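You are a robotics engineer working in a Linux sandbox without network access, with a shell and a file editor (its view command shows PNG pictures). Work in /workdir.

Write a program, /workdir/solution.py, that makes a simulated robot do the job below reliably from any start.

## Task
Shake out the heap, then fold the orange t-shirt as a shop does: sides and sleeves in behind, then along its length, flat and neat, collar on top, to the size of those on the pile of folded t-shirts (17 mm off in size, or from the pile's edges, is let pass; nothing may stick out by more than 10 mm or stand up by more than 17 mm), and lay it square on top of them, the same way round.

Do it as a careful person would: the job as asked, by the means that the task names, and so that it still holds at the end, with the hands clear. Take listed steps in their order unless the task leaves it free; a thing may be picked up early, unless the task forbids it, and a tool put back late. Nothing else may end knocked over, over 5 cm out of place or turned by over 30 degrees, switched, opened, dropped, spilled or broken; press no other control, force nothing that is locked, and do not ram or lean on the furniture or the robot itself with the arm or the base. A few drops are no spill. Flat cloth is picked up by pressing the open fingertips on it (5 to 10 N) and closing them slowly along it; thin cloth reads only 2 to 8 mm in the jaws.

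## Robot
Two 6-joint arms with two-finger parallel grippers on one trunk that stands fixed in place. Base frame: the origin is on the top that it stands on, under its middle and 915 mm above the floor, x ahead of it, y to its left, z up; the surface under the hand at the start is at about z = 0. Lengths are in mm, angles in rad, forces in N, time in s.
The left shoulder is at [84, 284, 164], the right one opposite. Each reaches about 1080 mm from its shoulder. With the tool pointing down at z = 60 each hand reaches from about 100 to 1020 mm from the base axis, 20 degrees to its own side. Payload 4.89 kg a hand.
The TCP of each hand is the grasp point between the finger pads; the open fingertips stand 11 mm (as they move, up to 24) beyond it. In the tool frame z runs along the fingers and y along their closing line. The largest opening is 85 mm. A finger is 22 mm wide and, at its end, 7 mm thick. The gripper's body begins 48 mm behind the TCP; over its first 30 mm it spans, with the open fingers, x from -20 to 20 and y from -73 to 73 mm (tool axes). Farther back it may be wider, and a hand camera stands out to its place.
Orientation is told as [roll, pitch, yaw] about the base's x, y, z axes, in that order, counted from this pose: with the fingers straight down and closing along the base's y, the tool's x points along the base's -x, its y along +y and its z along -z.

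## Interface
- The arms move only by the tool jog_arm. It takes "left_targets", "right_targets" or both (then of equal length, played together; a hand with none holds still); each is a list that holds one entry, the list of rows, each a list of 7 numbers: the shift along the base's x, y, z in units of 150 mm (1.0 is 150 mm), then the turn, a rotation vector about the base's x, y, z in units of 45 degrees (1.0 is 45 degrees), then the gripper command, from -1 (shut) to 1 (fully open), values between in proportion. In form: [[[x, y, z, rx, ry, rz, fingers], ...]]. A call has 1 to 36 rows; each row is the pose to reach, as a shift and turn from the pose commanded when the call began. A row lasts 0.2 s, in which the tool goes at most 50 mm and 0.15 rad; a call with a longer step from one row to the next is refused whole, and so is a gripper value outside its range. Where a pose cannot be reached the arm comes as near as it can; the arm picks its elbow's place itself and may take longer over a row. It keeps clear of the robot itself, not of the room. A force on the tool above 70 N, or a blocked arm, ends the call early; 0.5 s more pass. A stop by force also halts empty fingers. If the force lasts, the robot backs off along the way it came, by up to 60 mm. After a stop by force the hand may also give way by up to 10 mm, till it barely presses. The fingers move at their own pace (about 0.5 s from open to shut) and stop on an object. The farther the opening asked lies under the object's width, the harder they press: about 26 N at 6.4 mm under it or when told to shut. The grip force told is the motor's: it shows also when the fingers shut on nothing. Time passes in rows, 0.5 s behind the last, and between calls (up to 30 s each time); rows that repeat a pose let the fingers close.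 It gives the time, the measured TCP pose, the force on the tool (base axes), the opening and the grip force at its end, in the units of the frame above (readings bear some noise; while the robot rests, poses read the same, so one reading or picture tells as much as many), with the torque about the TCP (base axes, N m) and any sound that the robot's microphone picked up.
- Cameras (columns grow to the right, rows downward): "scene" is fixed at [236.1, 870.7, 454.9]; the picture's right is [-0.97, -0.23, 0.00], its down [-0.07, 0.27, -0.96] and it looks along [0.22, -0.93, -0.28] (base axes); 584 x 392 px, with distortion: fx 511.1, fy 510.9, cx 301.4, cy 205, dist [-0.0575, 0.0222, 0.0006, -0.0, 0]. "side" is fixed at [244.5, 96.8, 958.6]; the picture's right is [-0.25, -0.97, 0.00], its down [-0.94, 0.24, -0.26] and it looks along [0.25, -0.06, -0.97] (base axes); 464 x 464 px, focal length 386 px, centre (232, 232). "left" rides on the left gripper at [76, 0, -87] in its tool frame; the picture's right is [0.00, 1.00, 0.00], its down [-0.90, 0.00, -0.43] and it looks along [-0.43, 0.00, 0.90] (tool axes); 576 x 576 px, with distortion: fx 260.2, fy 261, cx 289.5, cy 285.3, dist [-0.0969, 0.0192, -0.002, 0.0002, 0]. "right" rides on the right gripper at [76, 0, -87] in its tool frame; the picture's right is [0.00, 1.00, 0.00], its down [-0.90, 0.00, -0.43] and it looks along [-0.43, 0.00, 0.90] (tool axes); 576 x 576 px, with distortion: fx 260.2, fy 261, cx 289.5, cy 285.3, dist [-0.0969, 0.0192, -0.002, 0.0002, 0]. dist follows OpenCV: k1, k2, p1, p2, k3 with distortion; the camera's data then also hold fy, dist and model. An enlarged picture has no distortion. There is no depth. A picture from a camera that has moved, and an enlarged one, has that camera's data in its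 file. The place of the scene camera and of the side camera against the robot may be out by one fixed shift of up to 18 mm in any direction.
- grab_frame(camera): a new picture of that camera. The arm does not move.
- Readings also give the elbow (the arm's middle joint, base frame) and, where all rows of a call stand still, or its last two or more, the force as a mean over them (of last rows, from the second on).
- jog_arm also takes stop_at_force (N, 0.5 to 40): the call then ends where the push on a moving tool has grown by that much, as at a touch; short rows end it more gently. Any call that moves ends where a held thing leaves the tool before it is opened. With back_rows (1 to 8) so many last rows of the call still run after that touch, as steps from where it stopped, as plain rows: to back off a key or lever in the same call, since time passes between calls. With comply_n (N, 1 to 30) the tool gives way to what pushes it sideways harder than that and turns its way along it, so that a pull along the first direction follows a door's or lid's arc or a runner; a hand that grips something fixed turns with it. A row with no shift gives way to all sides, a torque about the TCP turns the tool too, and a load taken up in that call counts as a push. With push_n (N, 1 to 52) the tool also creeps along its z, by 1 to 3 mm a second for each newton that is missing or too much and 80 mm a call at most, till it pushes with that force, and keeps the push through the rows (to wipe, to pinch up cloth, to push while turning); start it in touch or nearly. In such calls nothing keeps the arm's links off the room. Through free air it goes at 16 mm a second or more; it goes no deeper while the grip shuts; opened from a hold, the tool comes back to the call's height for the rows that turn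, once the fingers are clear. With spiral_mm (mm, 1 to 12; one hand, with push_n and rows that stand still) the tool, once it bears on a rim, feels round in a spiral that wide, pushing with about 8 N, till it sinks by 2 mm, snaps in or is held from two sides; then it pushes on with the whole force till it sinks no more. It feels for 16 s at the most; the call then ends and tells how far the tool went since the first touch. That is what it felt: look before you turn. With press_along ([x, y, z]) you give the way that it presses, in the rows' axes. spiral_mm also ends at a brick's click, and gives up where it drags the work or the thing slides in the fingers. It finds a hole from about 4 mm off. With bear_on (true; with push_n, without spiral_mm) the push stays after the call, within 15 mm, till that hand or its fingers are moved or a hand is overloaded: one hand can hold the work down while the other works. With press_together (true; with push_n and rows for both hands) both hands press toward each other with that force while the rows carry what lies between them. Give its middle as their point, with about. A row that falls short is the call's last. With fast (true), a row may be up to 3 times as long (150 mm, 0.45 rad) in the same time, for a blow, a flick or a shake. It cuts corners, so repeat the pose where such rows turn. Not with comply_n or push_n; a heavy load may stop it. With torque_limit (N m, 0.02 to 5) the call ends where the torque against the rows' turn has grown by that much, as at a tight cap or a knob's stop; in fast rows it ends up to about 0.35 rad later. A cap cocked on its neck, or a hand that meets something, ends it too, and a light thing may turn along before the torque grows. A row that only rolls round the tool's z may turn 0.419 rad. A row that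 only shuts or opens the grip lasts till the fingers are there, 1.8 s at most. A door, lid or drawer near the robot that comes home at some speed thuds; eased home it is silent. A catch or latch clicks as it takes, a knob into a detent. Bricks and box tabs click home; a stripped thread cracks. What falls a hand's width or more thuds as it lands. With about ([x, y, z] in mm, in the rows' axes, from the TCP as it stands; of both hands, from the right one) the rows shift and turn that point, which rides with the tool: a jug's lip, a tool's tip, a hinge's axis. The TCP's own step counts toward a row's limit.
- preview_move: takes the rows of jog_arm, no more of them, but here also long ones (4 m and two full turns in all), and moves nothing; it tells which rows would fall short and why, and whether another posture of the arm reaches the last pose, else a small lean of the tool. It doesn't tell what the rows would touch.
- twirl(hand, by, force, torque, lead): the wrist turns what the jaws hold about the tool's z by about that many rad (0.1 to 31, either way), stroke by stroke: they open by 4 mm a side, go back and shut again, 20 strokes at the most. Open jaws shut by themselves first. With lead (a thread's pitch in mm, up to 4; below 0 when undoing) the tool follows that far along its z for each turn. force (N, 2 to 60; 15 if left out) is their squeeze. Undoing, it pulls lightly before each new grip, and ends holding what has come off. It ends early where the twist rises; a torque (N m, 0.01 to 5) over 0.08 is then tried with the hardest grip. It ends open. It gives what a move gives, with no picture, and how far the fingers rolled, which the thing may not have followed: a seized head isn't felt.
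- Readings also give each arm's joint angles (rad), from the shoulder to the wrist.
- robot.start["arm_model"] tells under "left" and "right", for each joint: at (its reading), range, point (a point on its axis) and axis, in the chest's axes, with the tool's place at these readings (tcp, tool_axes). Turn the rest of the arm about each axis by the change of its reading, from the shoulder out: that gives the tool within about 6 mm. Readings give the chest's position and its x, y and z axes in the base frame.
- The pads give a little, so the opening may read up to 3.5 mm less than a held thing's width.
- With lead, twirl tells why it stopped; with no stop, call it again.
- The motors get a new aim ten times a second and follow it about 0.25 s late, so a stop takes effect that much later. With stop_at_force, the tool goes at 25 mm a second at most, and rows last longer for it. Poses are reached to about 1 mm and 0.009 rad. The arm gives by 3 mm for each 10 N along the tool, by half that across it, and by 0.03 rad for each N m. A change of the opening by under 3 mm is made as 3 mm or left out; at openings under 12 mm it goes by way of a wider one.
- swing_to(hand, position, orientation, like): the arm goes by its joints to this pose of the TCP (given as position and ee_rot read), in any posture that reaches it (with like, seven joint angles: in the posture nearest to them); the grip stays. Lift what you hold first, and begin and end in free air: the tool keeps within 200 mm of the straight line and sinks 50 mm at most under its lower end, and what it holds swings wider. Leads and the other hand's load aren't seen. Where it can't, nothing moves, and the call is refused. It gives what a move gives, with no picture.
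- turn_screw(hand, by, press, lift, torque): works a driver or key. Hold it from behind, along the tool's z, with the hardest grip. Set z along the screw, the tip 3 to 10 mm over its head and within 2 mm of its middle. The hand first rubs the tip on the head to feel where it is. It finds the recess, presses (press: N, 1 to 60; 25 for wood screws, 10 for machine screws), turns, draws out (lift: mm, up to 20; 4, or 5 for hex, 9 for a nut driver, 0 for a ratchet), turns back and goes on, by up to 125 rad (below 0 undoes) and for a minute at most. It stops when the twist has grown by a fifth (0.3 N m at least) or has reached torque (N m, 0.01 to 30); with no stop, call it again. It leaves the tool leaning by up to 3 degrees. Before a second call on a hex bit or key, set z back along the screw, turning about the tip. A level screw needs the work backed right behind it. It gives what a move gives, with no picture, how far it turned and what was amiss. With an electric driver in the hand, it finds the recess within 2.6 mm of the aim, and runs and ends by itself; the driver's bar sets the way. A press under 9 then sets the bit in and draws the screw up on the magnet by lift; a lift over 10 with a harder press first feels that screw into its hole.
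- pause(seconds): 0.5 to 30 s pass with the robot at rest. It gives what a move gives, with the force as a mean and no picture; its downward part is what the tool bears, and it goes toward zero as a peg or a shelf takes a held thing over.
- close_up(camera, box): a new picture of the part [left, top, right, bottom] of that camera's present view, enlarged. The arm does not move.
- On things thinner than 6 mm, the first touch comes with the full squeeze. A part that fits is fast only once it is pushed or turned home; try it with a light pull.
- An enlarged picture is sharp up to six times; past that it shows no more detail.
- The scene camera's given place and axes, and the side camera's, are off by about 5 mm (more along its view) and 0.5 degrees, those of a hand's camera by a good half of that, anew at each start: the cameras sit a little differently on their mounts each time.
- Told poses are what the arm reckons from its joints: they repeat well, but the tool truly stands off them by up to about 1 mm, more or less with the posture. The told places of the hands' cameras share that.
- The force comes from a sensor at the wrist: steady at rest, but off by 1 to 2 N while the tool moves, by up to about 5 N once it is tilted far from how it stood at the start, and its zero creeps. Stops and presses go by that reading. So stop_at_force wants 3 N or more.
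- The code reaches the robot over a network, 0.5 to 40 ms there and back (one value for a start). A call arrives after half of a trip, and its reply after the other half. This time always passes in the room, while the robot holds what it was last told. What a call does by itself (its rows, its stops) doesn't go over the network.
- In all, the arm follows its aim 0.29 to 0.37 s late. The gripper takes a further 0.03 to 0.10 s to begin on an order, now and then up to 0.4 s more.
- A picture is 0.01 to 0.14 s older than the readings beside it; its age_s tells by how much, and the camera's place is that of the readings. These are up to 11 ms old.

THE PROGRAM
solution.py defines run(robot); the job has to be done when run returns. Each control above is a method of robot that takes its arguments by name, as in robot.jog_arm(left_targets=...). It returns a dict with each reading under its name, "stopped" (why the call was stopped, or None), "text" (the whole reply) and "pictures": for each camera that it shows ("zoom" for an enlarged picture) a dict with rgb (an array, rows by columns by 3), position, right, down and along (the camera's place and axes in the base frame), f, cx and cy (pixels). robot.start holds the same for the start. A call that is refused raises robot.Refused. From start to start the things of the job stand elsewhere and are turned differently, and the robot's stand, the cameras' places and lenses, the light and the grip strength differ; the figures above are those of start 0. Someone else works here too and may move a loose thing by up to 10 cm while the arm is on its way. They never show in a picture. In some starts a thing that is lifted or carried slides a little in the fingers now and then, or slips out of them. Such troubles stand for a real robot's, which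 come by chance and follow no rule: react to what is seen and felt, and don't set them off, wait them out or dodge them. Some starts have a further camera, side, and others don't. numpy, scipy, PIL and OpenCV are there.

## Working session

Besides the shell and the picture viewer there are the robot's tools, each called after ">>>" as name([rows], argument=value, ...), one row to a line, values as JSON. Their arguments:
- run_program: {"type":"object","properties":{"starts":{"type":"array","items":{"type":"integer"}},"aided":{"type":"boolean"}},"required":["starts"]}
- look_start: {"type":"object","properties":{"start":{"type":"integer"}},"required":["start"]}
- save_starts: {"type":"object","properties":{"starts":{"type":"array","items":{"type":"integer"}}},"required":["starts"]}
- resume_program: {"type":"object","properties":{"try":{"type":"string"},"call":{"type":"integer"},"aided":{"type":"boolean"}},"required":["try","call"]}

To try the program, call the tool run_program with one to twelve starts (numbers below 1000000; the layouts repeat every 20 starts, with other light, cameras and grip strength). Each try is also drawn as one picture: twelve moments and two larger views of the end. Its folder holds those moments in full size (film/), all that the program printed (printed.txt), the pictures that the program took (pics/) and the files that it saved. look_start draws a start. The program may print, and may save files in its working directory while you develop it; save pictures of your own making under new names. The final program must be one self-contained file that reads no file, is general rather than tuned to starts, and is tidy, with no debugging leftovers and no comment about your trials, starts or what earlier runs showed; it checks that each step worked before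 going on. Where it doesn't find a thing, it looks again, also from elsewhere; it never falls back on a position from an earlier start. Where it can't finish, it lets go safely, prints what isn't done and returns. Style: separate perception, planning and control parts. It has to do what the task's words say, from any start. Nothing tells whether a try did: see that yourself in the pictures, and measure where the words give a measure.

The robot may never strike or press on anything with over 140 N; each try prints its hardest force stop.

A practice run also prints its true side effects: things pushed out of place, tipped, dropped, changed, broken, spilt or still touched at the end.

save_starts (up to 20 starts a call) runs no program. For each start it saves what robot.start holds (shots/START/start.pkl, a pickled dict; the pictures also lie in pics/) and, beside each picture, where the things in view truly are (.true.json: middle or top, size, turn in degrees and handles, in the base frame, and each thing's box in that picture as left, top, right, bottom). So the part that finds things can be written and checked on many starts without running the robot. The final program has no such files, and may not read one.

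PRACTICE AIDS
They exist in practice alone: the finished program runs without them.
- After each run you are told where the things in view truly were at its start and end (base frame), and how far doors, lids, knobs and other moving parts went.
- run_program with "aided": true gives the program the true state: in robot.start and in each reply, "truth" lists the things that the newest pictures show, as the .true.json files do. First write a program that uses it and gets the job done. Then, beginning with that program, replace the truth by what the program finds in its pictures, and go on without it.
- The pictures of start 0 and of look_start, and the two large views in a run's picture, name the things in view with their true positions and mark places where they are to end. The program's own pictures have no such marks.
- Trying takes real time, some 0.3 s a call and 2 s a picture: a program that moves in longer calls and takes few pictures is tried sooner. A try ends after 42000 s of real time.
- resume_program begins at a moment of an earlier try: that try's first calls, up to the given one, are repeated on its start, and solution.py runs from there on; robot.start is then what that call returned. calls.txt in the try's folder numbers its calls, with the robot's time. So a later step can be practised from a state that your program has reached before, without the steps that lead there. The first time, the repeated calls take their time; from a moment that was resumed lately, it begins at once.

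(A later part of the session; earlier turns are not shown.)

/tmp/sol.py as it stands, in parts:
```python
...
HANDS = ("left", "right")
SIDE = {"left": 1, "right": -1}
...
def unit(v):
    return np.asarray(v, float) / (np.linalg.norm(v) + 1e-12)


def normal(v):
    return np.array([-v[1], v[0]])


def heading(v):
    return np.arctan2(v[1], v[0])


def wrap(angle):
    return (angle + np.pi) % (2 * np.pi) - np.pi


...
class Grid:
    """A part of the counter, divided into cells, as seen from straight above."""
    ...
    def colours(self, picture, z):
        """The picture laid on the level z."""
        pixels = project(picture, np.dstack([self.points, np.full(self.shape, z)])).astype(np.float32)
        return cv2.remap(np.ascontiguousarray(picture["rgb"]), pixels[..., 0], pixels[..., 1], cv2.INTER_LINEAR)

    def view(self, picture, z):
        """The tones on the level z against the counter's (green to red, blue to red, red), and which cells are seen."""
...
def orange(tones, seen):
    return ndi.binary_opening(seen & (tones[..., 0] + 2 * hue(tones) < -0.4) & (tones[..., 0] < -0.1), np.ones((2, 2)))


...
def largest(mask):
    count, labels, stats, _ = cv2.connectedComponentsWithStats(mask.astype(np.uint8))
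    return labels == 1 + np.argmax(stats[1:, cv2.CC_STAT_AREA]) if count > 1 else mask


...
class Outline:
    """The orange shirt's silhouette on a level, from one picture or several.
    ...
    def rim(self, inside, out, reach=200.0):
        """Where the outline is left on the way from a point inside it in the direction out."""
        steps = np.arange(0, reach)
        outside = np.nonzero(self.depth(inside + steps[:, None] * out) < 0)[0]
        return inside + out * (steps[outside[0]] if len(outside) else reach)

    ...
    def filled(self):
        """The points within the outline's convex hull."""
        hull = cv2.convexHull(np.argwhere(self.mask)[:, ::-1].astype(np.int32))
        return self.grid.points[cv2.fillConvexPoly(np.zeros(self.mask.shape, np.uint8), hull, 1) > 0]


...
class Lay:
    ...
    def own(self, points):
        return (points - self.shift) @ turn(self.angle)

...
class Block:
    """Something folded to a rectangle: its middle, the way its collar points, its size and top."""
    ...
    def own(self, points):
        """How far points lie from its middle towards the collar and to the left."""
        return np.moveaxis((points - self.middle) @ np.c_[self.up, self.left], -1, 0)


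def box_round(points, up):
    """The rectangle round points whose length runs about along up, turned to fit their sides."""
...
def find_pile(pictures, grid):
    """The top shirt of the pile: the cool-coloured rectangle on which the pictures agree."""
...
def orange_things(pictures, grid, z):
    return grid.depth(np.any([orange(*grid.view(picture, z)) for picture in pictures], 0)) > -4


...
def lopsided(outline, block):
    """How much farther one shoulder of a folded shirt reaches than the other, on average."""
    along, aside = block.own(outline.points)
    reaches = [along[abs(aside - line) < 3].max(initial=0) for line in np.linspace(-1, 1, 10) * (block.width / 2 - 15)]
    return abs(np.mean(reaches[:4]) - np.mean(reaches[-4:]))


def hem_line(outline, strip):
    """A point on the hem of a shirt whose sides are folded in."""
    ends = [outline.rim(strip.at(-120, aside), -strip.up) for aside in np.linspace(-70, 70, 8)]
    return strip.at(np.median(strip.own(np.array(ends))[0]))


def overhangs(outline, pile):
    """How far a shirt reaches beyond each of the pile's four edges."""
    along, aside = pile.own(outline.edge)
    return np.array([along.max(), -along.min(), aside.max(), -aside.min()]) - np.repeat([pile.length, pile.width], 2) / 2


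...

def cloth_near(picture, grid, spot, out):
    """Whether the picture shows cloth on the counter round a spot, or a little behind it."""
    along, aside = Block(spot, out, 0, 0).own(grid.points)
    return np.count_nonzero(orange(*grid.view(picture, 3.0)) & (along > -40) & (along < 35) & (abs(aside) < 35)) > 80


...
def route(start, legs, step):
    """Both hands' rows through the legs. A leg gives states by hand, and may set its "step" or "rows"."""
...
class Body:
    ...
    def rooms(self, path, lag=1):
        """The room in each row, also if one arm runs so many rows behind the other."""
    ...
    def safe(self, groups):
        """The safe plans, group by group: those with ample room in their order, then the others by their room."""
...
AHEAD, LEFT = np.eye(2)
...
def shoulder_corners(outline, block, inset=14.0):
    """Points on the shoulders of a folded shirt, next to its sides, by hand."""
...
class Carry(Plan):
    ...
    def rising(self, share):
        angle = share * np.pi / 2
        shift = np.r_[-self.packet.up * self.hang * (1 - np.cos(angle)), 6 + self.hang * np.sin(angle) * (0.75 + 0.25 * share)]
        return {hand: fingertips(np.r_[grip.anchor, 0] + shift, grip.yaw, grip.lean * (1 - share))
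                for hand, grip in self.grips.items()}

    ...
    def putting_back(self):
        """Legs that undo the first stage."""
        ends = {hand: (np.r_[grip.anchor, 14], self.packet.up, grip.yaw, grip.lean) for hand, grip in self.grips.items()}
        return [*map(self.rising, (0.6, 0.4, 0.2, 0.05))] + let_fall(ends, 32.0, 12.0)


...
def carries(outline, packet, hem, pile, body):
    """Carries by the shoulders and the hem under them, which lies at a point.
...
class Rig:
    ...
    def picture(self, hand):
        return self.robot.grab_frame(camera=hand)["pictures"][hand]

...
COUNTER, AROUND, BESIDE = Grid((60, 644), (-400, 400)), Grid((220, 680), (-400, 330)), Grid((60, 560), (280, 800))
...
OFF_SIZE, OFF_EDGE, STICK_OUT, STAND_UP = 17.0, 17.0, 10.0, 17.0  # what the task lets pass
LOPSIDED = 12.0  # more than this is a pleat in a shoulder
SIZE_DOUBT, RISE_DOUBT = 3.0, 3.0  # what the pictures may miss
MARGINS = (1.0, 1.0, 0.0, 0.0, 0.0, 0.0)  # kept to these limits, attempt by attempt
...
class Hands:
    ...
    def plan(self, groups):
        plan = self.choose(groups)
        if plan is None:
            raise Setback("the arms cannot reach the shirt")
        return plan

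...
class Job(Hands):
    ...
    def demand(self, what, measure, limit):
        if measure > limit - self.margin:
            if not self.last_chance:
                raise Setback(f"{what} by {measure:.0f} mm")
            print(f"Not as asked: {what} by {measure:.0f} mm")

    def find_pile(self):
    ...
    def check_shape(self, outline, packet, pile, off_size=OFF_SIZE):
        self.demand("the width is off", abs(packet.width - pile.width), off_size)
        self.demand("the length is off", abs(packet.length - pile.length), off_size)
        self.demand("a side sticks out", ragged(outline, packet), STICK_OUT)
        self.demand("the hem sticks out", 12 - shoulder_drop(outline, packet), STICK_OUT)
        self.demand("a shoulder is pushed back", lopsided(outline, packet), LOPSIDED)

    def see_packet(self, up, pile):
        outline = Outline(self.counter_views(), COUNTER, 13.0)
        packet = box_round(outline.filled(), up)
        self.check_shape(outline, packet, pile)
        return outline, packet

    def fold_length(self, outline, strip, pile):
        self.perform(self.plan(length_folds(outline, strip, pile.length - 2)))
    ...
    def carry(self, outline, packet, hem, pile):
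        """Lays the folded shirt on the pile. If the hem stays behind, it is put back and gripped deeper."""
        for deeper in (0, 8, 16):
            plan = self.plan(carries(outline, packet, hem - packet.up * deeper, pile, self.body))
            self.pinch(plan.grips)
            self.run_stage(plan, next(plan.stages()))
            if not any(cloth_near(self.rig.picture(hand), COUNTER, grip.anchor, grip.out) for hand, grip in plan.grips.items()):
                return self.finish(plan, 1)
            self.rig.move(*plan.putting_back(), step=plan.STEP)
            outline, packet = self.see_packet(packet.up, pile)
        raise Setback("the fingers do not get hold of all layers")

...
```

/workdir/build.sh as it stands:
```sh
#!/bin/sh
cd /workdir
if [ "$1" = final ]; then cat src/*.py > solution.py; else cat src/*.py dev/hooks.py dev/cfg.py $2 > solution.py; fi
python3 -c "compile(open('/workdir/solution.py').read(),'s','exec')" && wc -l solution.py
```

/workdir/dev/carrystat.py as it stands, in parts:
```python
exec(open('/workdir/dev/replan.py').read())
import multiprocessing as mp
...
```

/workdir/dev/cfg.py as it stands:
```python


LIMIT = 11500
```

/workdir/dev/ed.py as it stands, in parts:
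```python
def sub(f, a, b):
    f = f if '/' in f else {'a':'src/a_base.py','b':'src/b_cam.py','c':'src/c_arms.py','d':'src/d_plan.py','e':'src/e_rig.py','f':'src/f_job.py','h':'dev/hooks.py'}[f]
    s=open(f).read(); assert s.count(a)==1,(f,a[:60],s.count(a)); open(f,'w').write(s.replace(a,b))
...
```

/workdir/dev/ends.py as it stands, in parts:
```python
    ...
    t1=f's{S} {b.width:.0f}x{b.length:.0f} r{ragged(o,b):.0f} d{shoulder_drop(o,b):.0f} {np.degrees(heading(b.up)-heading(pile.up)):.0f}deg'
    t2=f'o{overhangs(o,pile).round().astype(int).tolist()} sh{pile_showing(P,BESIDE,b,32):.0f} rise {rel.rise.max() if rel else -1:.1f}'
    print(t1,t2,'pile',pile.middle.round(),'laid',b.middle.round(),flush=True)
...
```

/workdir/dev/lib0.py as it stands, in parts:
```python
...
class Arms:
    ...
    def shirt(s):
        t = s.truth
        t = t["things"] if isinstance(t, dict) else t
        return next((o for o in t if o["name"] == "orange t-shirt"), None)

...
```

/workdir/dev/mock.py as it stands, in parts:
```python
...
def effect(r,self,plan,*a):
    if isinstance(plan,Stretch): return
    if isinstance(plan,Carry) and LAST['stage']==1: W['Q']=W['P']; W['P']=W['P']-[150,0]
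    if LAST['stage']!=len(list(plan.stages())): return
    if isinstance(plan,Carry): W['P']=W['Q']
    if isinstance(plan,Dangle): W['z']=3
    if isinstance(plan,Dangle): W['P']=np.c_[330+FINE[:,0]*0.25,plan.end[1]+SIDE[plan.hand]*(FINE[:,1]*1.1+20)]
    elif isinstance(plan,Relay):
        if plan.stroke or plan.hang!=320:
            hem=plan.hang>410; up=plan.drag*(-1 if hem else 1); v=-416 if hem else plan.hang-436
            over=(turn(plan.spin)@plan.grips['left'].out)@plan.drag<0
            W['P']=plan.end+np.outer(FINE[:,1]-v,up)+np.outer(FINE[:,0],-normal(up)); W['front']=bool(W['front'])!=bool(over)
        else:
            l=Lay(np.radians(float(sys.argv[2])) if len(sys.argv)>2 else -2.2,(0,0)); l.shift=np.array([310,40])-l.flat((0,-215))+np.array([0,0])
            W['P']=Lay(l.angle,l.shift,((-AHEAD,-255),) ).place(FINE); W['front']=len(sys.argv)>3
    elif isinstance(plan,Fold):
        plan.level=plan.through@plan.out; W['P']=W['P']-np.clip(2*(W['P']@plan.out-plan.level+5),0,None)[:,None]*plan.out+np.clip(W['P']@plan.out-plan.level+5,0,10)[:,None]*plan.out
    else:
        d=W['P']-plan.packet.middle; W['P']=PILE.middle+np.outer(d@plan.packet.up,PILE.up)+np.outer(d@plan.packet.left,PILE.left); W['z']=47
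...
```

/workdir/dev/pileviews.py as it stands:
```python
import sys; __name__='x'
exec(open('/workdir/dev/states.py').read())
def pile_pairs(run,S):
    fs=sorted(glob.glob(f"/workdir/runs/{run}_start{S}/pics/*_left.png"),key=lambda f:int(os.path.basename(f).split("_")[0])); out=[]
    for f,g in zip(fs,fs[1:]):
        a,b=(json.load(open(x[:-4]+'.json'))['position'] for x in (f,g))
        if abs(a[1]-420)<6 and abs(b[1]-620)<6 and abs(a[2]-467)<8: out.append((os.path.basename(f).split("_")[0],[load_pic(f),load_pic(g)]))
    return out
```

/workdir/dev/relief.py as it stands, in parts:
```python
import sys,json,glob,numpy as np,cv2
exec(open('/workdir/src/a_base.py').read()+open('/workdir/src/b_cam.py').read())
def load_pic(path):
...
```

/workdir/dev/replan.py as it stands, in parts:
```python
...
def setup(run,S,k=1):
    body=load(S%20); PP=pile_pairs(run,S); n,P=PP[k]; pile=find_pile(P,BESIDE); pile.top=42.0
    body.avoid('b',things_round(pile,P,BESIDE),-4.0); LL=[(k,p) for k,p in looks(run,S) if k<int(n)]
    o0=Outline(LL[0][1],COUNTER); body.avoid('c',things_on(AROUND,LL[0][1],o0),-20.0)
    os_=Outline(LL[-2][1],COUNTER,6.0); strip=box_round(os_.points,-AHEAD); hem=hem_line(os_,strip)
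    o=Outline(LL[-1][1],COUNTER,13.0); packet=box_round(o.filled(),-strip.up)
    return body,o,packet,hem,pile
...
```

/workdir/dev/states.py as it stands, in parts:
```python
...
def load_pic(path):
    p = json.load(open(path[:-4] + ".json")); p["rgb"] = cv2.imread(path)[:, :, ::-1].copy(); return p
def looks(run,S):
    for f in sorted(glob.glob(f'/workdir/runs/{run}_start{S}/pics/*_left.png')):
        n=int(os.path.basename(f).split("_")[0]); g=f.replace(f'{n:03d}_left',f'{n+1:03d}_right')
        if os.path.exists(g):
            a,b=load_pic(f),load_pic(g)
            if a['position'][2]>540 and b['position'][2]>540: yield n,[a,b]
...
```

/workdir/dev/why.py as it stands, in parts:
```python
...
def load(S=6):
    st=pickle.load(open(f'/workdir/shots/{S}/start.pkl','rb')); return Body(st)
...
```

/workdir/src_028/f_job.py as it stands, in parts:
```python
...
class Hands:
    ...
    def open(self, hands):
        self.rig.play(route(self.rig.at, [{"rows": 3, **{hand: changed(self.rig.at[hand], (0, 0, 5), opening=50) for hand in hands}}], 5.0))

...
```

View /tmp/m.png

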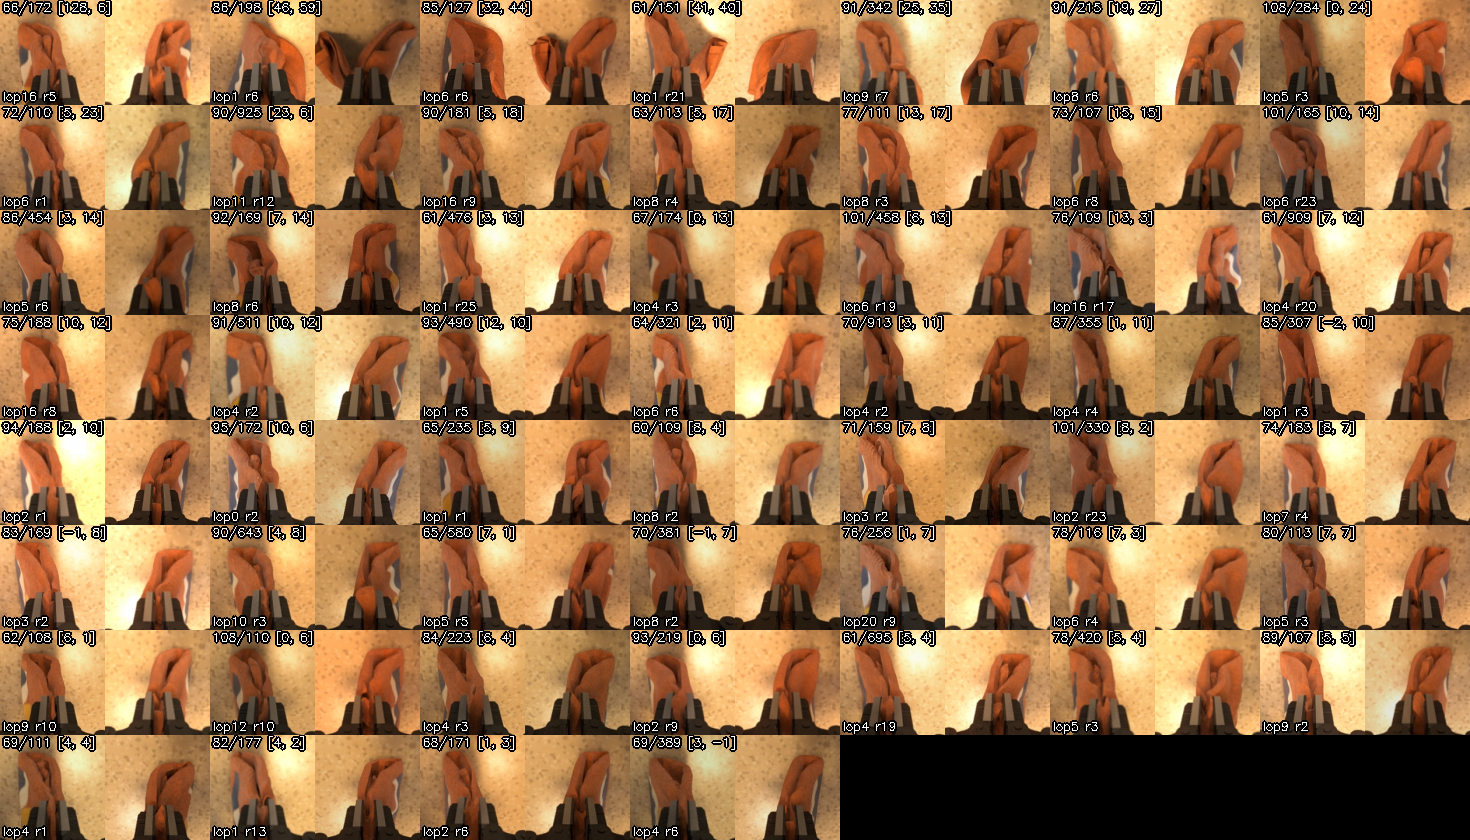

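```bash
cd /workdir && cat > dev/hemgrip.py <<'EOF'
exec(open('/workdir/dev/pileviews.py').read())
def allpics(run,S):
    fs=glob.glob(f'/workdir/runs/{run}_start{S}/pics/*_left.png')+glob.glob(f'/workdir/runs/{run}_start{S}/pics/*_right.png')
    return sorted((int(os.path.basename(f).split('_')[0]),f,np.array(json.load(open(f[:-4]+'.json'))['position'])) for f in fs)
rows=[]
for run in ('026','028','029'):
  for d in sorted(glob.glob(f'/workdir/runs/{run}_start*')):
    S=int(d.split('start')[1]); L=allpics(run,S)
    for i in range(2,len(L)-3):
        (n,f,p),(m,g,q)=L[i],L[i+1]
        if not('left' in f and 'right' in g and m==n+1 and 150<p[2]<300 and 150<q[2]<300): continue
        up=-normal(unit((p-q)[:2])); ext=[]
        for x in (f,g):
            P=load_pic(x); c=np.array(P['position']); G=Grid(*(c[:2,None]+[-130,130]))
            al=(G.points[largest(orange(*G.view(P,100.0)))]-c[:2])@up; ext.append(round(np.percentile(al,99)))
        ks=[j for j in range(i-1) if L[j][2][2]>540 and L[j+1][2][2]>540 and 'left' in L[j][1] and 'right' in L[j+1][1]][-2:]
        PS,PK=([load_pic(L[k][1]),load_pic(L[k+1][1])] for k in ks)
        os_=Outline(PS,COUNTER,6.0); strip=box_round(os_.points,-AHEAD); hem=hem_line(os_,strip)
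        o=Outline(PK,COUNTER,13.0); pk=box_round(o.filled(),-strip.up); C=shoulder_corners(o,pk); marg=[]; dep=[]
        for h in HANDS:
            bite=min(35+np.clip((C[h]-hem)@pk.up,0,32),73); a=C[h]-bite*pk.up; side=pk.left*SIDE[h]
            inner=a-side*40
            marg.append(round((os_.rim(inner,side)-a)@side)); dep.append(round((os_.rim(a-side*8-pk.up*40,pk.up)-a)@pk.up))
        a,b=L[i+2],L[i+3]; Q=[load_pic(a[1]),load_pic(b[1])]
        try: ol=Outline(Q,BESIDE,54,0.0,np.False_,0.5); bl=box_round(ol.filled(),AHEAD); res=f'lop{lopsided(ol,bl):.0f}'
        except Setback: res='-'
        rows.append((min(marg),f'{S}/{n} flap {ext} side {marg} depth {dep} span {np.linalg.norm(C["left"]-C["right"]):.0f} pk {pk.width:.0f} turn {np.degrees(wrap(heading(pk.up)-heading(-strip.up))):.0f} {res}'))
for _,r in sorted(rows): print(r)
EOF
python3 dev/hemgrip.py
```

```text
61/151 flap [41, 40] side [6, -9] depth [34, -4] span 177 pk 205 turn -0 lop1
86/198 flap [46, 5] side [-1, 2] depth [29, 41] span 168 pk 198 turn 1 lop1
74/183 flap [8, 7] side [1, 10] depth [36, 38] span 160 pk 188 turn 0 lop7
78/116 flap [7, 3] side [2, 2] depth [37, 43] span 171 pk 201 turn 0 lop6
101/165 flap [10, 14] side [4, 12] depth [40, 34] span 158 pk 188 turn 2 lop6
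64/321 flap [2, 11] side [4, 13] depth [39, 37] span 156 pk 185 turn 2 lop6
69/389 flap [3, -1] side [4, 12] depth [39, 39] span 149 pk 180 turn 0 lop4
76/256 flap [1, 7] side [4, 19] depth [37, 33] span 143 pk 176 turn -0 lop20
93/219 flap [0, 6] side [4, 11] depth [42, 35] span 154 pk 181 turn 1 lop2
69/111 flap [4, 4] side [5, 9] depth [41, 35] span 153 pk 182 turn 2 lop4
70/381 flap [-1, 7] side [5, 13] depth [38, 36] span 145 pk 180 turn 4 lop8
77/111 flap [13, 4] side [10, 5] depth [36, 38] span 154 pk 186 turn 1 lop8
75/188 flap [10, 10] side [12, 6] depth [38, 41] span 153 pk 183 turn -2 lop16
83/169 flap [-1, 8] side [8, 6] depth [37, 36] span 159 pk 190 turn 1 lop3
86/454 flap [3, 14] side [6, 12] depth [41, 39] span 155 pk 188 turn 0 lop5
91/511 flap [4, 10] side [6, 10] depth [37, 37] span 156 pk 192 turn 0 lop4
71/159 flap [7, 7] side [7, 9] depth [35, 40] span 159 pk 187 turn -2 lop3
72/110 flap [5, 23] side [7, 15] depth [43, 34] span 154 pk 184 turn 2 lop6
84/223 flap [6, 4] side [7, 11] depth [37, 37] span 158 pk 191 turn -2 lop4
89/107 flap [4, 4] side [7, 8] depth [34, 38] span 163 pk 194 turn 0 lop9
90/181 flap [5, 18] side [7, 8] depth [39, 34] span 154 pk 189 turn 3 lop16
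90/925 flap [23, 6] side [7, 17] depth [35, 36] span 141 pk 177 turn -2 lop11
94/188 flap [2, 10] side [7, 13] depth [37, 36] span 151 pk 182 turn 1 lop2
101/330 flap [8, 2] side [16, 8] depth [41, 35] span 150 pk 188 turn 2 lop2
60/109 flap [8, 4] side [8, 12] depth [34, 38] span 158 pk 189 turn -0 lop8
61/695 flap [5, 4] side [14, 8] depth [38, 36] span 155 pk 186 turn 3 lop4
61/909 flap [7, 12] side [12, 8] depth [35, 37] span 153 pk 186 turn -0 lop4
66/172 flap [6, 6] side [8, 14] depth [32, 36] span 148 pk 178 turn -1 lop16
73/107 flap [15, 15] side [8, 11] depth [35, 36] span 150 pk 180 turn -0 lop6
108/284 flap [0, 24] side [12, 9] depth [34, 45] span 143 pk 180 turn -2 lop5
93/490 flap [12, 10] side [9, 11] depth [38, 39] span 153 pk 185 turn 0 lop1
95/172 flap [10, 6] side [9, 10] depth [39, 37] span 156 pk 183 turn 2 lop0
62/108 flap [6, 1] side [10, 12] depth [39, 37] span 151 pk 176 turn 2 lop9
63/113 flap [3, 17] side [10, 14] depth [37, 37] span 156 pk 184 turn -0 lop8
67/174 flap [0, 13] side [10, 12] depth [39, 39] span 148 pk 181 turn 2 lop4
68/171 flap [1, 3] side [12, 10] depth [38, 34] span 144 pk 173 turn 2 lop2
78/420 flap [5, 4] side [18, 10] depth [35, 36] span 153 pk 189 turn 0 lop5
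80/113 flap [7, 7] side [10, 14] depth [37, 35] span 159 pk 188 turn 0 lop5
85/127 flap [32, 7] side [11, 10] depth [36, 40] span 156 pk 189 turn 1 lop6
87/355 flap [1, 11] side [10, 13] depth [42, 36] span 149 pk 178 turn 2 lop4
91/215 flap [11, 27] side [10, 18] depth [43, 34] span 155 pk 195 turn 2 lop8
91/342 flap [25, 35] side [12, 10] depth [33, 33] span 148 pk 179 turn 1 lop9
92/169 flap [7, 15] side [10, 10] depth [41, 35] span 161 pk 188 turn 0 lop8
70/913 flap [3, 11] side [11, 11] depth [37, 38] span 149 pk 182 turn 0 lop4
90/643 flap [4, 8] side [11, 12] depth [38, 32] span 148 pk 181 turn 1 lop10
101/458 flap [4, 13] side [12, 16] depth [38, 36] span 150 pk 181 turn -1 lop6
108/110 flap [0, 6] side [12, 16] depth [42, 25] span 143 pk 177 turn 2 lop12
61/476 flap [2, 13] side [14, 13] depth [42, 38] span 158 pk 196 turn 2 lop1
65/235 flap [5, 9] side [14, 13] depth [32, 39] span 145 pk 176 turn -2 lop1
82/177 flap [4, 2] side [16, 13] depth [35, 37] span 143 pk 172 turn 2 lop1
65/580 flap [7, 1] side [14, 17] depth [35, 36] span 142 pk 175 turn -3 lop5
76/109 flap [13, 3] side [14, 14] depth [33, 37] span 141 pk 180 turn -1 lop16
85/307 flap [-2, 10] side [14, 16] depth [37, 37] span 148 pk 177 turn 0 lop1
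```

```bash
cd /workdir && cat > /tmp/v.py <<'EOF'
exec(open('/workdir/dev/pileviews.py').read())
def put(im,t,y):
    cv2.putText(im,t,(3,y),0,0.45,(0,0,0),3); cv2.putText(im,t,(3,y),0,0.45,(255,255,255),1)
ims=[]
for run,S in (('029',90),('026',66),('028',75),('029',89),('029',92)):
    for n,P in pile_pairs(run,S):
        p=find_pile(P,BESIDE)
        if p is not None: pile,oth=p,orange_things(P,BESIDE,p.top+20); continue
        try: o=Outline(P,BESIDE,54,0.0,oth,0.5)
        except Setback: continue
        if S==90 and n not in ('188','650','711'): continue
        b=box_round(o.filled(),pile.up); g=Grid(*(pile.middle[:,None]+[-150,150]),1.0); im=g.colours(P[1],50)[:,:,::-1].copy()
        put(im,f's{S} {n} lop{lopsided(o,b):.0f} {b.width:.0f}x{b.length:.0f}',14); put(im,f'o{overhangs(o,pile).round().astype(int).tolist()}',292); ims.append(im)
while len(ims)%5: ims.append(0*ims[0])
cv2.imwrite('/tmp/m.png',np.vstack([np.hstack(ims[i:i+5]) for i in range(0,len(ims),5)]))
EOF
python3 /tmp/v.py
```

```text
(no output)
```

View /tmp/m.png

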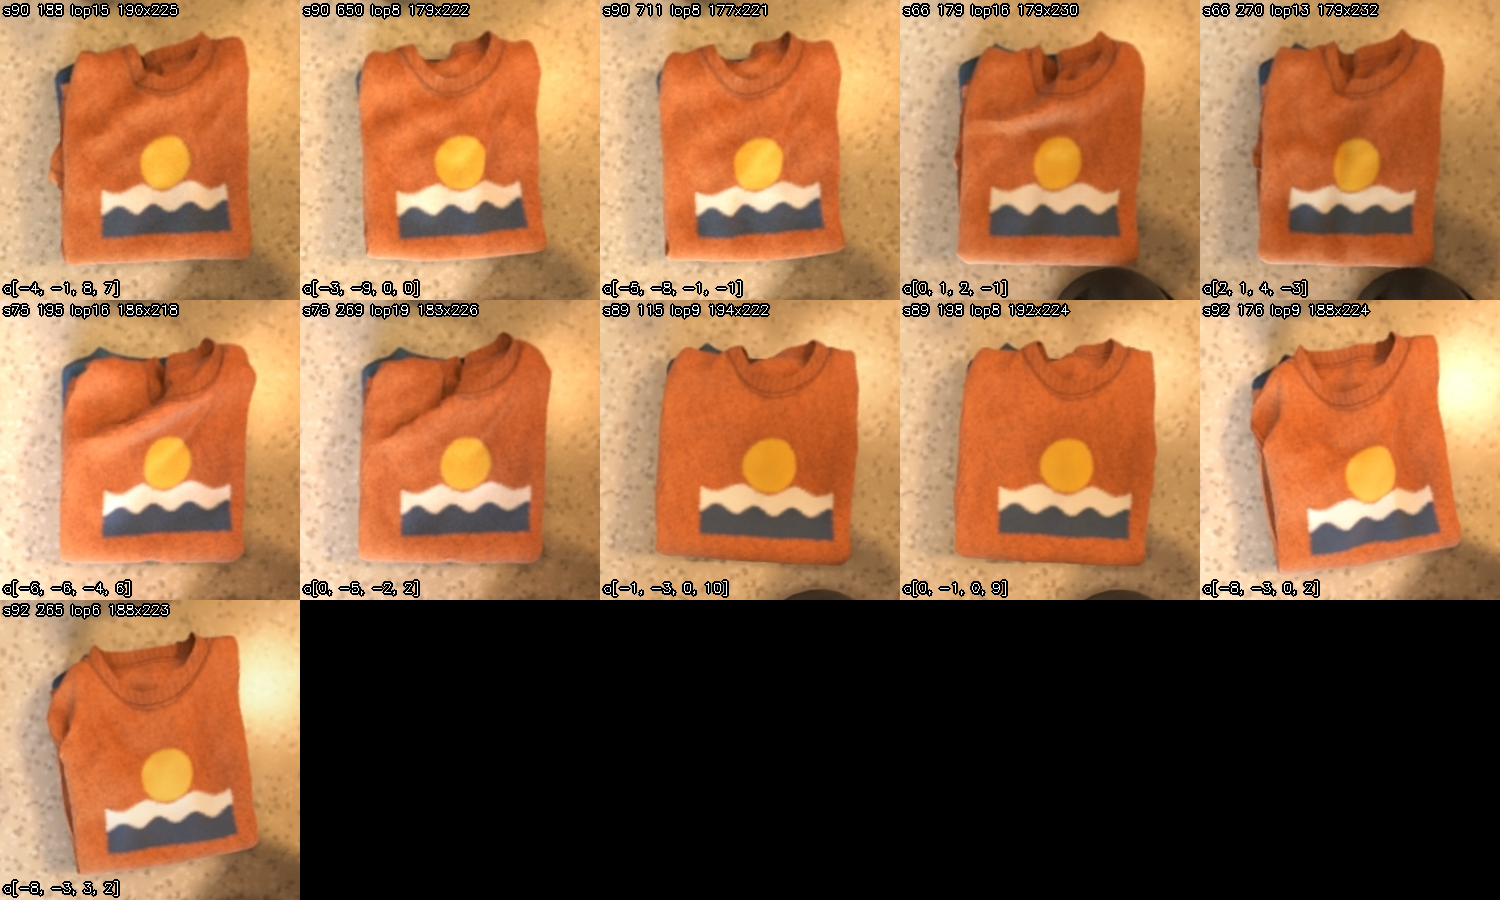

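```bash
cd /workdir && cat > /tmp/v.py <<'EOF'
import sys; K=int(sys.argv[1])
exec(open('/workdir/dev/pileviews.py').read())
def lop2(outline, block):
    along, aside = block.own(outline.points)
    lengths = [np.ptp(np.r_[0, along[abs(aside - line) < 3]]) for line in np.linspace(-1, 1, 10) * (block.width / 2 - 15)]
    return abs(np.mean(lengths[:4]) - np.mean(lengths[-4:]))
def allpics(run,S):
    fs=glob.glob(f'/workdir/runs/{run}_start{S}/pics/*_left.png')+glob.glob(f'/workdir/runs/{run}_start{S}/pics/*_right.png')
    return sorted((int(os.path.basename(f).split('_')[0]),f,np.array(json.load(open(f[:-4]+'.json'))['position'])) for f in fs)
for run in ('026','028','029'):
  for d in sorted(glob.glob(f'/workdir/runs/{run}_start*')):
    S=int(d.split('start')[1]); out=[]
    if K==0:
      for n,P in pile_pairs(run,S):
        p=find_pile(P,BESIDE)
        if p is not None: pile,oth=p,orange_things(P,BESIDE,p.top+20); continue
        v=[]
        try:
          for z in (51,57):
            o=Outline(P,BESIDE,z,0.0,oth,0.5); b=box_round(o.filled(),pile.up); v.append((round(lopsided(o,b)),round(lop2(o,b))))
        except Setback: continue
        out.append(f'{n}:{v[0][0]},{v[1][0]}>{v[0][1]},{v[1][1]}')
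    else:
      L=allpics(run,S)
      for i in range(2,len(L)-3):
        (n,f,p),(m,g,q)=L[i],L[i+1]
        if not('left' in f and 'right' in g and m==n+1 and 150<p[2]<300 and 150<q[2]<300): continue
        up=-normal(unit((p-q)[:2])); ar=[]
        for x in (f,g):
            P=load_pic(x); al,asd=Block(np.array(P['position'][:2]),up,0,0).own(COUNTER.points)
            ar.append(np.count_nonzero(orange(*COUNTER.view(P,100.0))&(al>20)&(al<80)&(abs(asd)<150)))
        out.append(f'{n}:{ar}')
      for n,P in looks(run,S):
        try: o=Outline(P,COUNTER,13.0)
        except Setback: continue
        if 33000<o.area<48000 and o.shows_front:
            b=box_round(o.filled(),AHEAD)
            if 200<b.length<245 and 165<b.width<210 and abs(b.middle[0]-475)<30: out.append(f'P{n}:{lopsided(o,b):.0f}>{lop2(o,b):.0f}')
    print(S,*out,flush=True)
EOF
(python3 /tmp/v.py 0 > /tmp/a.txt & python3 /tmp/v.py 1 > /tmp/b.txt; wait); cat /tmp/a.txt | paste -sd'|'; echo; cat /tmp/b.txt | paste -sd'|'
```

```text
60 116:8,6>12,11 182:6,7>9,10|61 158:2,1>10,11 167:1,0>12,13 483:4,3>3,2 491:4,3>2,2 701:1,0>3,2 709:0,0>3,2 915:4,6>8,9 992:0,0>1,2|62 116:4,1>1,1 170:1,0>2,2|63 121:4,5>10,9 221:4,3>9,8|64 327:4,4>1,0 380:3,4>2,1|65 242:0,1>2,3 296:0,1>1,1 304:1,2>2,2 587:5,5>5,6 654:4,4>6,7|66 179:14,15>19,17 270:14,15>18,17|67 181:6,8>5,6 250:9,9>7,8|68 178:2,2>5,3 285:1,3>1,2|69 119:3,6>4,6 209:5,4>7,6 218:5,4>6,6 395:0,1>0,0 464:1,3>3,3|70 388:8,8>14,14 396:7,5>13,13 920:3,3>10,10 965:6,6>12,12|71 166:2,4>4,4 238:4,3>5,5|101 173:2,3>10,35 182:7,3>36,34 337:7,6>11,12 346:6,6>12,12 464:0,0>4,3 532:3,2>4,4|72 118:6,6>5,4 194:5,4>5,5|73 115:1,3>5,4 168:2,3>6,6|74 190:6,7>13,14 246:6,6>11,12|75 195:18,18>19,17 269:19,21>21,22|76 117:1,2>3,2 127:2,23>2,31 263:5,7>11,12 315:8,6>9,9|77 119:7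,6>11,10 168:7,7>10,10|78 123:2,3>3,4 193:2,1>4,4 202:1,0>3,3 426:4,4>7,7 477:5,5>8,8|79|80 121:5,5>10,10 198:6,5>13,12|82 184:7,6>6,5 237:7,7>6,7|83 176:5,3>3,2 236:5,4>4,4|108 118:12,12>11,12 128:13,13>12,13 291:5,5>1,1 300:5,5>1,0|84 230:3,3>9,9 278:3,3>9,8|85 135:5,6>27,27 145:5,6>18,27 314:2,1>5,4 387:1,1>3,3|86 205:1,1>14,13 215:1,0>11,10 461:5,6>24,22 550:6,6>12,12|87 361:3,4>7,6 446:3,3>7,7|89 115:11,10>13,12 198:10,8>10,9|90 188:15,12>11,10 198:16,15>12,11 650:11,8>10,9 711:9,7>9,9 720:13,9>10,9 931:11,12>26,26 1001:4,2>19,17|91 222:7,7>8,8 232:8,8>9,8 349:4,4>2,2 358:4,5>3,2 517:5,5>6,7 568:3,4>6,7|92 176:9,9>7,7 265:5,6>7,5|93 226:3,2>6,5 235:3,3>5,5 497:1,2>8,9 548:4,3>9,9|94 195:2,5>3,4 274:0,0>4,4|95 179:2,1>3,2 249:2,1>0,0

60 109:[np.int64(0), np.int64(0)] P93:2>6|61 151:[np.int64(314), np.int64(341)] 476:[np.int64(0), np.int64(0)] 695:[np.int64(0), np.int64(0)] 909:[np.int64(0), np.int64(0)] P136:6>7 P462:2>1 P680:10>5 P894:6>4|62 108:[np.int64(0), np.int64(0)] P92:5>6|63 113:[np.int64(0), np.int64(2)] P96:9>7|64 321:[np.int64(0), np.int64(0)] P193:1>2 P196:1>2 P306:4>5|65 235:[np.int64(0), np.int64(0)] 580:[np.int64(0), np.int64(0)] P220:3>3 P566:5>3|66 172:[np.int64(0), np.int64(0)] P157:8>7|67 174:[np.int64(0), np.int64(0)] P159:10>10|68 171:[np.int64(0), np.int64(0)] P155:0>2|69 111:[np.int64(0), np.int64(0)] 389:[np.int64(0), np.int64(0)] P95:0>3 P374:1>1|70 381:[np.int64(0), np.int64(0)] 913:[np.int64(0), np.int64(0)] P366:2>6 P899:4>7|71 159:[np.int64(0), np.int64(0)] P144:0>0|101 165:[np.int64(0), np.int64(0)] 330:[np.int64(0), np.int64(0)] 458:[np.int64(0), np.int64(0)] P150:2>2 P316:2>6 P443:4>4|72 110:[np.int64(0), np.int64(24)] P94:8>9|73 107:[np.int64(0), np.int64(0)] P91:2>1|74 183:[np.int64(0), np.int64(0)] P168:1>4|75 188:[np.int64(0), np.int64(0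)] P173:0>1|76 109:[np.int64(0), np.int64(0)] 256:[np.int64(0), np.int64(0)] P92:7>7 P241:2>4|77 111:[np.int64(0), np.int64(0)] P94:5>6|78 116:[np.int64(0), np.int64(0)] 420:[np.int64(0), np.int64(0)] P99:1>2 P405:7>7|79 P163:3>3|80 113:[np.int64(0), np.int64(0)] P97:4>8|82 177:[np.int64(0), np.int64(0)] P161:6>8|83 169:[np.int64(0), np.int64(0)] P154:2>1|108 110:[np.int64(0), np.int64(0)] 284:[np.int64(0), np.int64(38)] P94:3>4 P269:3>0 P407:1>3 P417:0>2 P507:7>6 P517:6>6 P647:1>3 P656:1>4 P792:3>3|84 223:[np.int64(0), np.int64(0)] P208:0>1|85 127:[np.int64(269), np.int64(399)] 307:[np.int64(0), np.int64(0)] P111:4>5 P292:6>8|86 198:[np.int64(969), np.int64(558)] 454:[np.int64(12), np.int64(0)] P183:2>8 P440:4>11|87 355:[np.int64(0), np.int64(0)] P340:2>3|89 107:[np.int64(0), np.int64(0)] P91:6>9|90 181:[np.int64(0), np.int64(2)] 643:[np.int64(50), np.int64(0)] 925:[np.int64(117), np.int64(0)] P166:5>6 P509:14>15 P514:14>17 P629:3>6 P814:3>7 P819:3>7 P911:6>9|91 215:[np.int64(46), np.int64(83)] 342:[np.int64(64), np.int64(170)] 511:[np.int64(0), np.int64(0)] P200:0>2 P327:4>8 P497:2>0|92 169:[np.int64(0), np.int64(0)] P154:9>7|93 219:[np.int64(0), np.int64(0)] 490:[np.int64(0), np.int64(0)] P204:3>9 P476:3>5|94 188:[np.int64(0), np.int64(0)] P172:1>2|95 172:[np.int64(0), np.int64(0)] P157:4>8
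```

```bash
cd /workdir && cat > /tmp/e2.py <<'EOF'
exec(open('/workdir/dev/ed.py').read())
s=open('/workdir/src/b_cam.py').read(); i=s.index('def cloth_near')
s=s[:i]+'''def loose_cloth(picture, grid, out):
    """The area of cloth that hangs or lies beyond the fingers of a hand that has lifted a folded shirt."""
    along, aside = Block(np.array(picture["position"][:2]), out, 0, 0).own(grid.points)
    beyond = (along > 20) & (along < 80) & (abs(aside) < 150)
    return np.count_nonzero(orange(*grid.view(picture, 100.0)) & beyond) * grid.cell ** 2


'''
open('/workdir/src/b_cam.py','w').write(s)
sub('f','''            if not any(cloth_near(self.rig.picture(hand), COUNTER, grip.anchor, grip.out) for hand, grip in plan.grips.items()):
''','''            if sum(loose_cloth(self.rig.picture(hand), COUNTER, packet.up) for hand in HANDS) < LOOSE_HEM:
''')
sub('f','''If the hem stays behind, it is put back''','''If the hem hangs loose, the shirt is put back''')
sub('f','''LOPSIDED = 12.0  # more than this is a pleat in a shoulder
''','''LOPSIDED = 14.0  # more than this is a pleat in a shoulder
LOOSE_HEM = 360.0  # more square mm than this beside the fingers are a hem that is not held
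''')
sub('f','''        self.check_shape(outline, packet, pile)
        return outline, packet
''','''        self.check_shape(outline, packet, pile)
        self.demand("the shirt is wider than the pile", packet.width - pile.width, STICK_OUT)
        return outline, packet
''')
EOF
python3 /tmp/e2.py; grep -n "cloth_near" dev/hooks.py src/*.py; sed -i 's/cloth_near/loose_cloth/g' dev/hooks.py; ./build.sh; python3 dev/mock.py 20 | tail -12; cat src/*.py > /tmp/sol.py
cat > /tmp/v.py <<'EOF'
exec(open('/workdir/dev/replan.py').read())
for run,S,n in (('029',85,127),('029',85,307),('029',90,925),('029',90,643),('029',91,215),('026',66,172),('028',72,110)):
    d=f'/workdir/runs/{run}_start{S}/pics/'; k=max(int(m) for m,_ in looks(run,S) if int(m)<n); P=dict(looks(run,S))[k]
    pk=box_round(Outline(P,COUNTER,13.0).filled(),AHEAD)
    print(S,n,sum(loose_cloth(load_pic(d+f),COUNTER,pk.up) for f in (f'{n:03d}_left.png',f'{n+1:03d}_right.png')))
# putting back is clear?
for run,S in (('029',85),('029',86),('029',91),('029',95)):
    body,o,packet,hem,pile=setup(run,S); plan=next(body.safe(carries(o,packet,hem,pile,body)))
    at=plan.rising(0.8); print(S,'back room',body.rooms(route(at,plan.putting_back(),plan.STEP)).min().round(),[next(body.safe(carries(o,packet,hem-packet.up*dd,pile,body)),None) is not None for dd in (8,16)])
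EOF
python3 /tmp/v.py
```

```text
dev/hooks.py:124:wrap_fn(globals(), "cloth_near", after=_near)
1740 solution.py
Traceback (most recent call last):
  File "solution.py", line 1734, in run
  File "solution.py", line 1592, in run
  File "solution.py", line 1581, in do
  File "solution.py", line 1571, in attempt
  File "solution.py", line 1537, in carry
  File "solution.py", line 1537, in <genexpr>
  File "solution.py", line 1662, in new
TypeError: _near() missing 1 required positional argument: 'out'

error
clock 125 calls 72 cpu 13
85 127 2688.0
85 307 0.0
90 925 460.0
90 643 200.0
91 215 516.0
66 172 0.0
72 110 56.0
85 back room 35.0 [True, True]
86 back room 68.0 [True, True]
91 back room 42.0 [True, True]
95 back room 68.0 [True, True]
```

```bash
cd /workdir && sed -n 120,124p dev/hooks.py; sed -i 's/def _near(\([a-z_]*\), *\([a-z_]*\), *\([a-z_]*\), *[a-z_]*, *out)/def _near(\1, \2, \3, out)/' dev/hooks.py; sed -n 120,124p dev/hooks.py; ./build.sh; python3 dev/mock.py 20 | tail -14; sed "s/W\['P'\]=W\['P'\]-\[150,0\]/W['c']=W.get('c',0)+1; W['P']=W['P']-[150*(W['c']>1),0]/" dev/mock.py > /tmp/mock2.py; echo ---; python3 /tmp/mock2.py 20 | tail -16
```

```text
def _near(r, pic, grid, spot, out):
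    LAST["n"] += 1; im = pic["rgb"][:, :, ::-1].copy(); b = Block(spot, out, 0, 0)
    cv2.polylines(im, [project(pic, np.array([[*b.at(a, s), 3] for a, s in ((35, 35), (35, -35), (-40, -35), (-40, 35))])).astype(np.int32)], True, (0, 0, 255) if r else (0, 255, 0), 2)
    cv2.imwrite(f"near{LAST['n']:02d}.png", im); log("SETBACK-near" if r else "    clear", LAST["n"]); tell()
wrap_fn(globals(), "loose_cloth", after=_near)
def _near(r, pic, grid, out):
    LAST["n"] += 1; im = pic["rgb"][:, :, ::-1].copy(); b = Block(spot, out, 0, 0)
    cv2.polylines(im, [project(pic, np.array([[*b.at(a, s), 3] for a, s in ((35, 35), (35, -35), (-40, -35), (-40, 35))])).astype(np.int32)], True, (0, 0, 255) if r else (0, 255, 0), 2)
    cv2.imwrite(f"near{LAST['n']:02d}.png", im); log("SETBACK-near" if r else "    clear", LAST["n"]); tell()
wrap_fn(globals(), "loose_cloth", after=_near)
1740 solution.py
    room 18 {'left': -91, 'right': 89}
Traceback (most recent call last):
  File "solution.py", line 1734, in run
  File "solution.py", line 1592, in run
  File "solution.py", line 1581, in do
  File "solution.py", line 1571, in attempt
  File "solution.py", line 1537, in carry
  File "solution.py", line 1537, in <genexpr>
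  File "solution.py", line 1662, in new
  File "solution.py", line 1716, in _near
NameError: name 'spot' is not defined

error
clock 125 calls 72 cpu 13
---
pile [302. 514.] 3.0 193 236 32.0 []
    leans [[-29, -2, -12, 17], [-58, 8, -41, 15], [-23, -1, -18, 11], [0, 0, -6, 11]] hang 162 open [79, 79] (0.14, 0.22)
    room 18 {'left': -91, 'right': 89}
Traceback (most recent call last):
  File "solution.py", line 1734, in run
  File "solution.py", line 1592, in run
  File "solution.py", line 1581, in do
  File "solution.py", line 1571, in attempt
  File "solution.py", line 1537, in carry
  File "solution.py", line 1537, in <genexpr>
  File "solution.py", line 1662, in new
  File "solution.py", line 1716, in _near
NameError: name 'spot' is not defined

error
clock 125 calls 72 cpu 12
```

```bash
cd /workdir && sed -i '121,123d' dev/hooks.py && sed -i '120a\    log("    loose", r)' dev/hooks.py && ./build.sh; python3 dev/mock.py 20 | tail -14; echo ---; python3 /tmp/mock2.py 20 | tail -22
```

```text
1738 solution.py
    loose 20.0
  v11 s20 v11 laid 182 x 243 r3 d13 o[2,7,1,-3] 3
    piles []
    relief 1 rise 0.0
    pat [240.2, 469.8, 70.5, 0.0, -0.2, -0.0, 35.0] 163.10000000000005
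    pat [355.6, 549.8, 70.9, 0.0, -0.0, -0.0, 35.0] 168.50000000000006
    relief 2 rise 0.0
    pat [240.2, 469.8, 70.5, 0.0, -0.2, -0.0, 35.0] 177.4000000000001
    pat [355.6, 549.8, 70.9, 0.0, -0.0, -0.0, 35.0] 182.8000000000001
    relief 3 rise 0.0
  v12 s20 v12 laid 182 x 243 r3 d13 o[2,7,1,-3] 3
    piles []
END
clock 190 calls 113 cpu 19
---
    leans [[-29, -2, -12, 17], [-58, 8, -41, 15], [-23, -1, -18, 11], [0, 0, -6, 11]] hang 162 open [79, 79] (0.14, 0.22)
    room 18 {'left': -91, 'right': 89}
    loose 428.0
    loose 408.0
  v11 s20 v11 packet 182 x 241 r6 d12
    leans [[-29, -2, -7, 17], [-40, -2, -41, 15], [-23, -1, -18, 16], [0, 0, -1, 11]] hang 194 open [47, 47] (0.14, 0.22)
    room 15 {'left': -91, 'right': 89}
    loose 24.0
    loose 20.0
  v12 s20 v12 laid 182 x 243 r3 d13 o[2,7,1,-3] 3
    piles []
    relief 1 rise 0.0
    pat [240.2, 469.8, 70.5, 0.0, -0.2, -0.0, 35.0] 175.40000000000003
    pat [355.6, 549.8, 70.9, 0.0, -0.0, -0.0, 35.0] 180.80000000000004
    relief 2 rise 0.0
    pat [240.2, 469.8, 70.5, 0.0, -0.2, -0.0, 35.0] 189.70000000000007
    pat [355.6, 549.8, 70.9, 0.0, -0.0, -0.0, 35.0] 195.10000000000008
    relief 3 rise 0.0
  v13 s20 v13 laid 182 x 243 r3 d13 o[2,7,1,-3] 3
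    piles []
END
clock 202 calls 120 cpu 23
```

```bash
cd /workdir && ./build.sh final && rm -rf src_030 && cp -r src src_030 && python3 -c "
import ast;s=open('solution.py').read();ast.parse(s);g={};exec(compile(s,'solution.py','exec'),g);print('run' in g,'loose_cloth' in g,'wrap_fn' in s,'open(' in s)"
```

```text
1595 solution.py
True True False False
```

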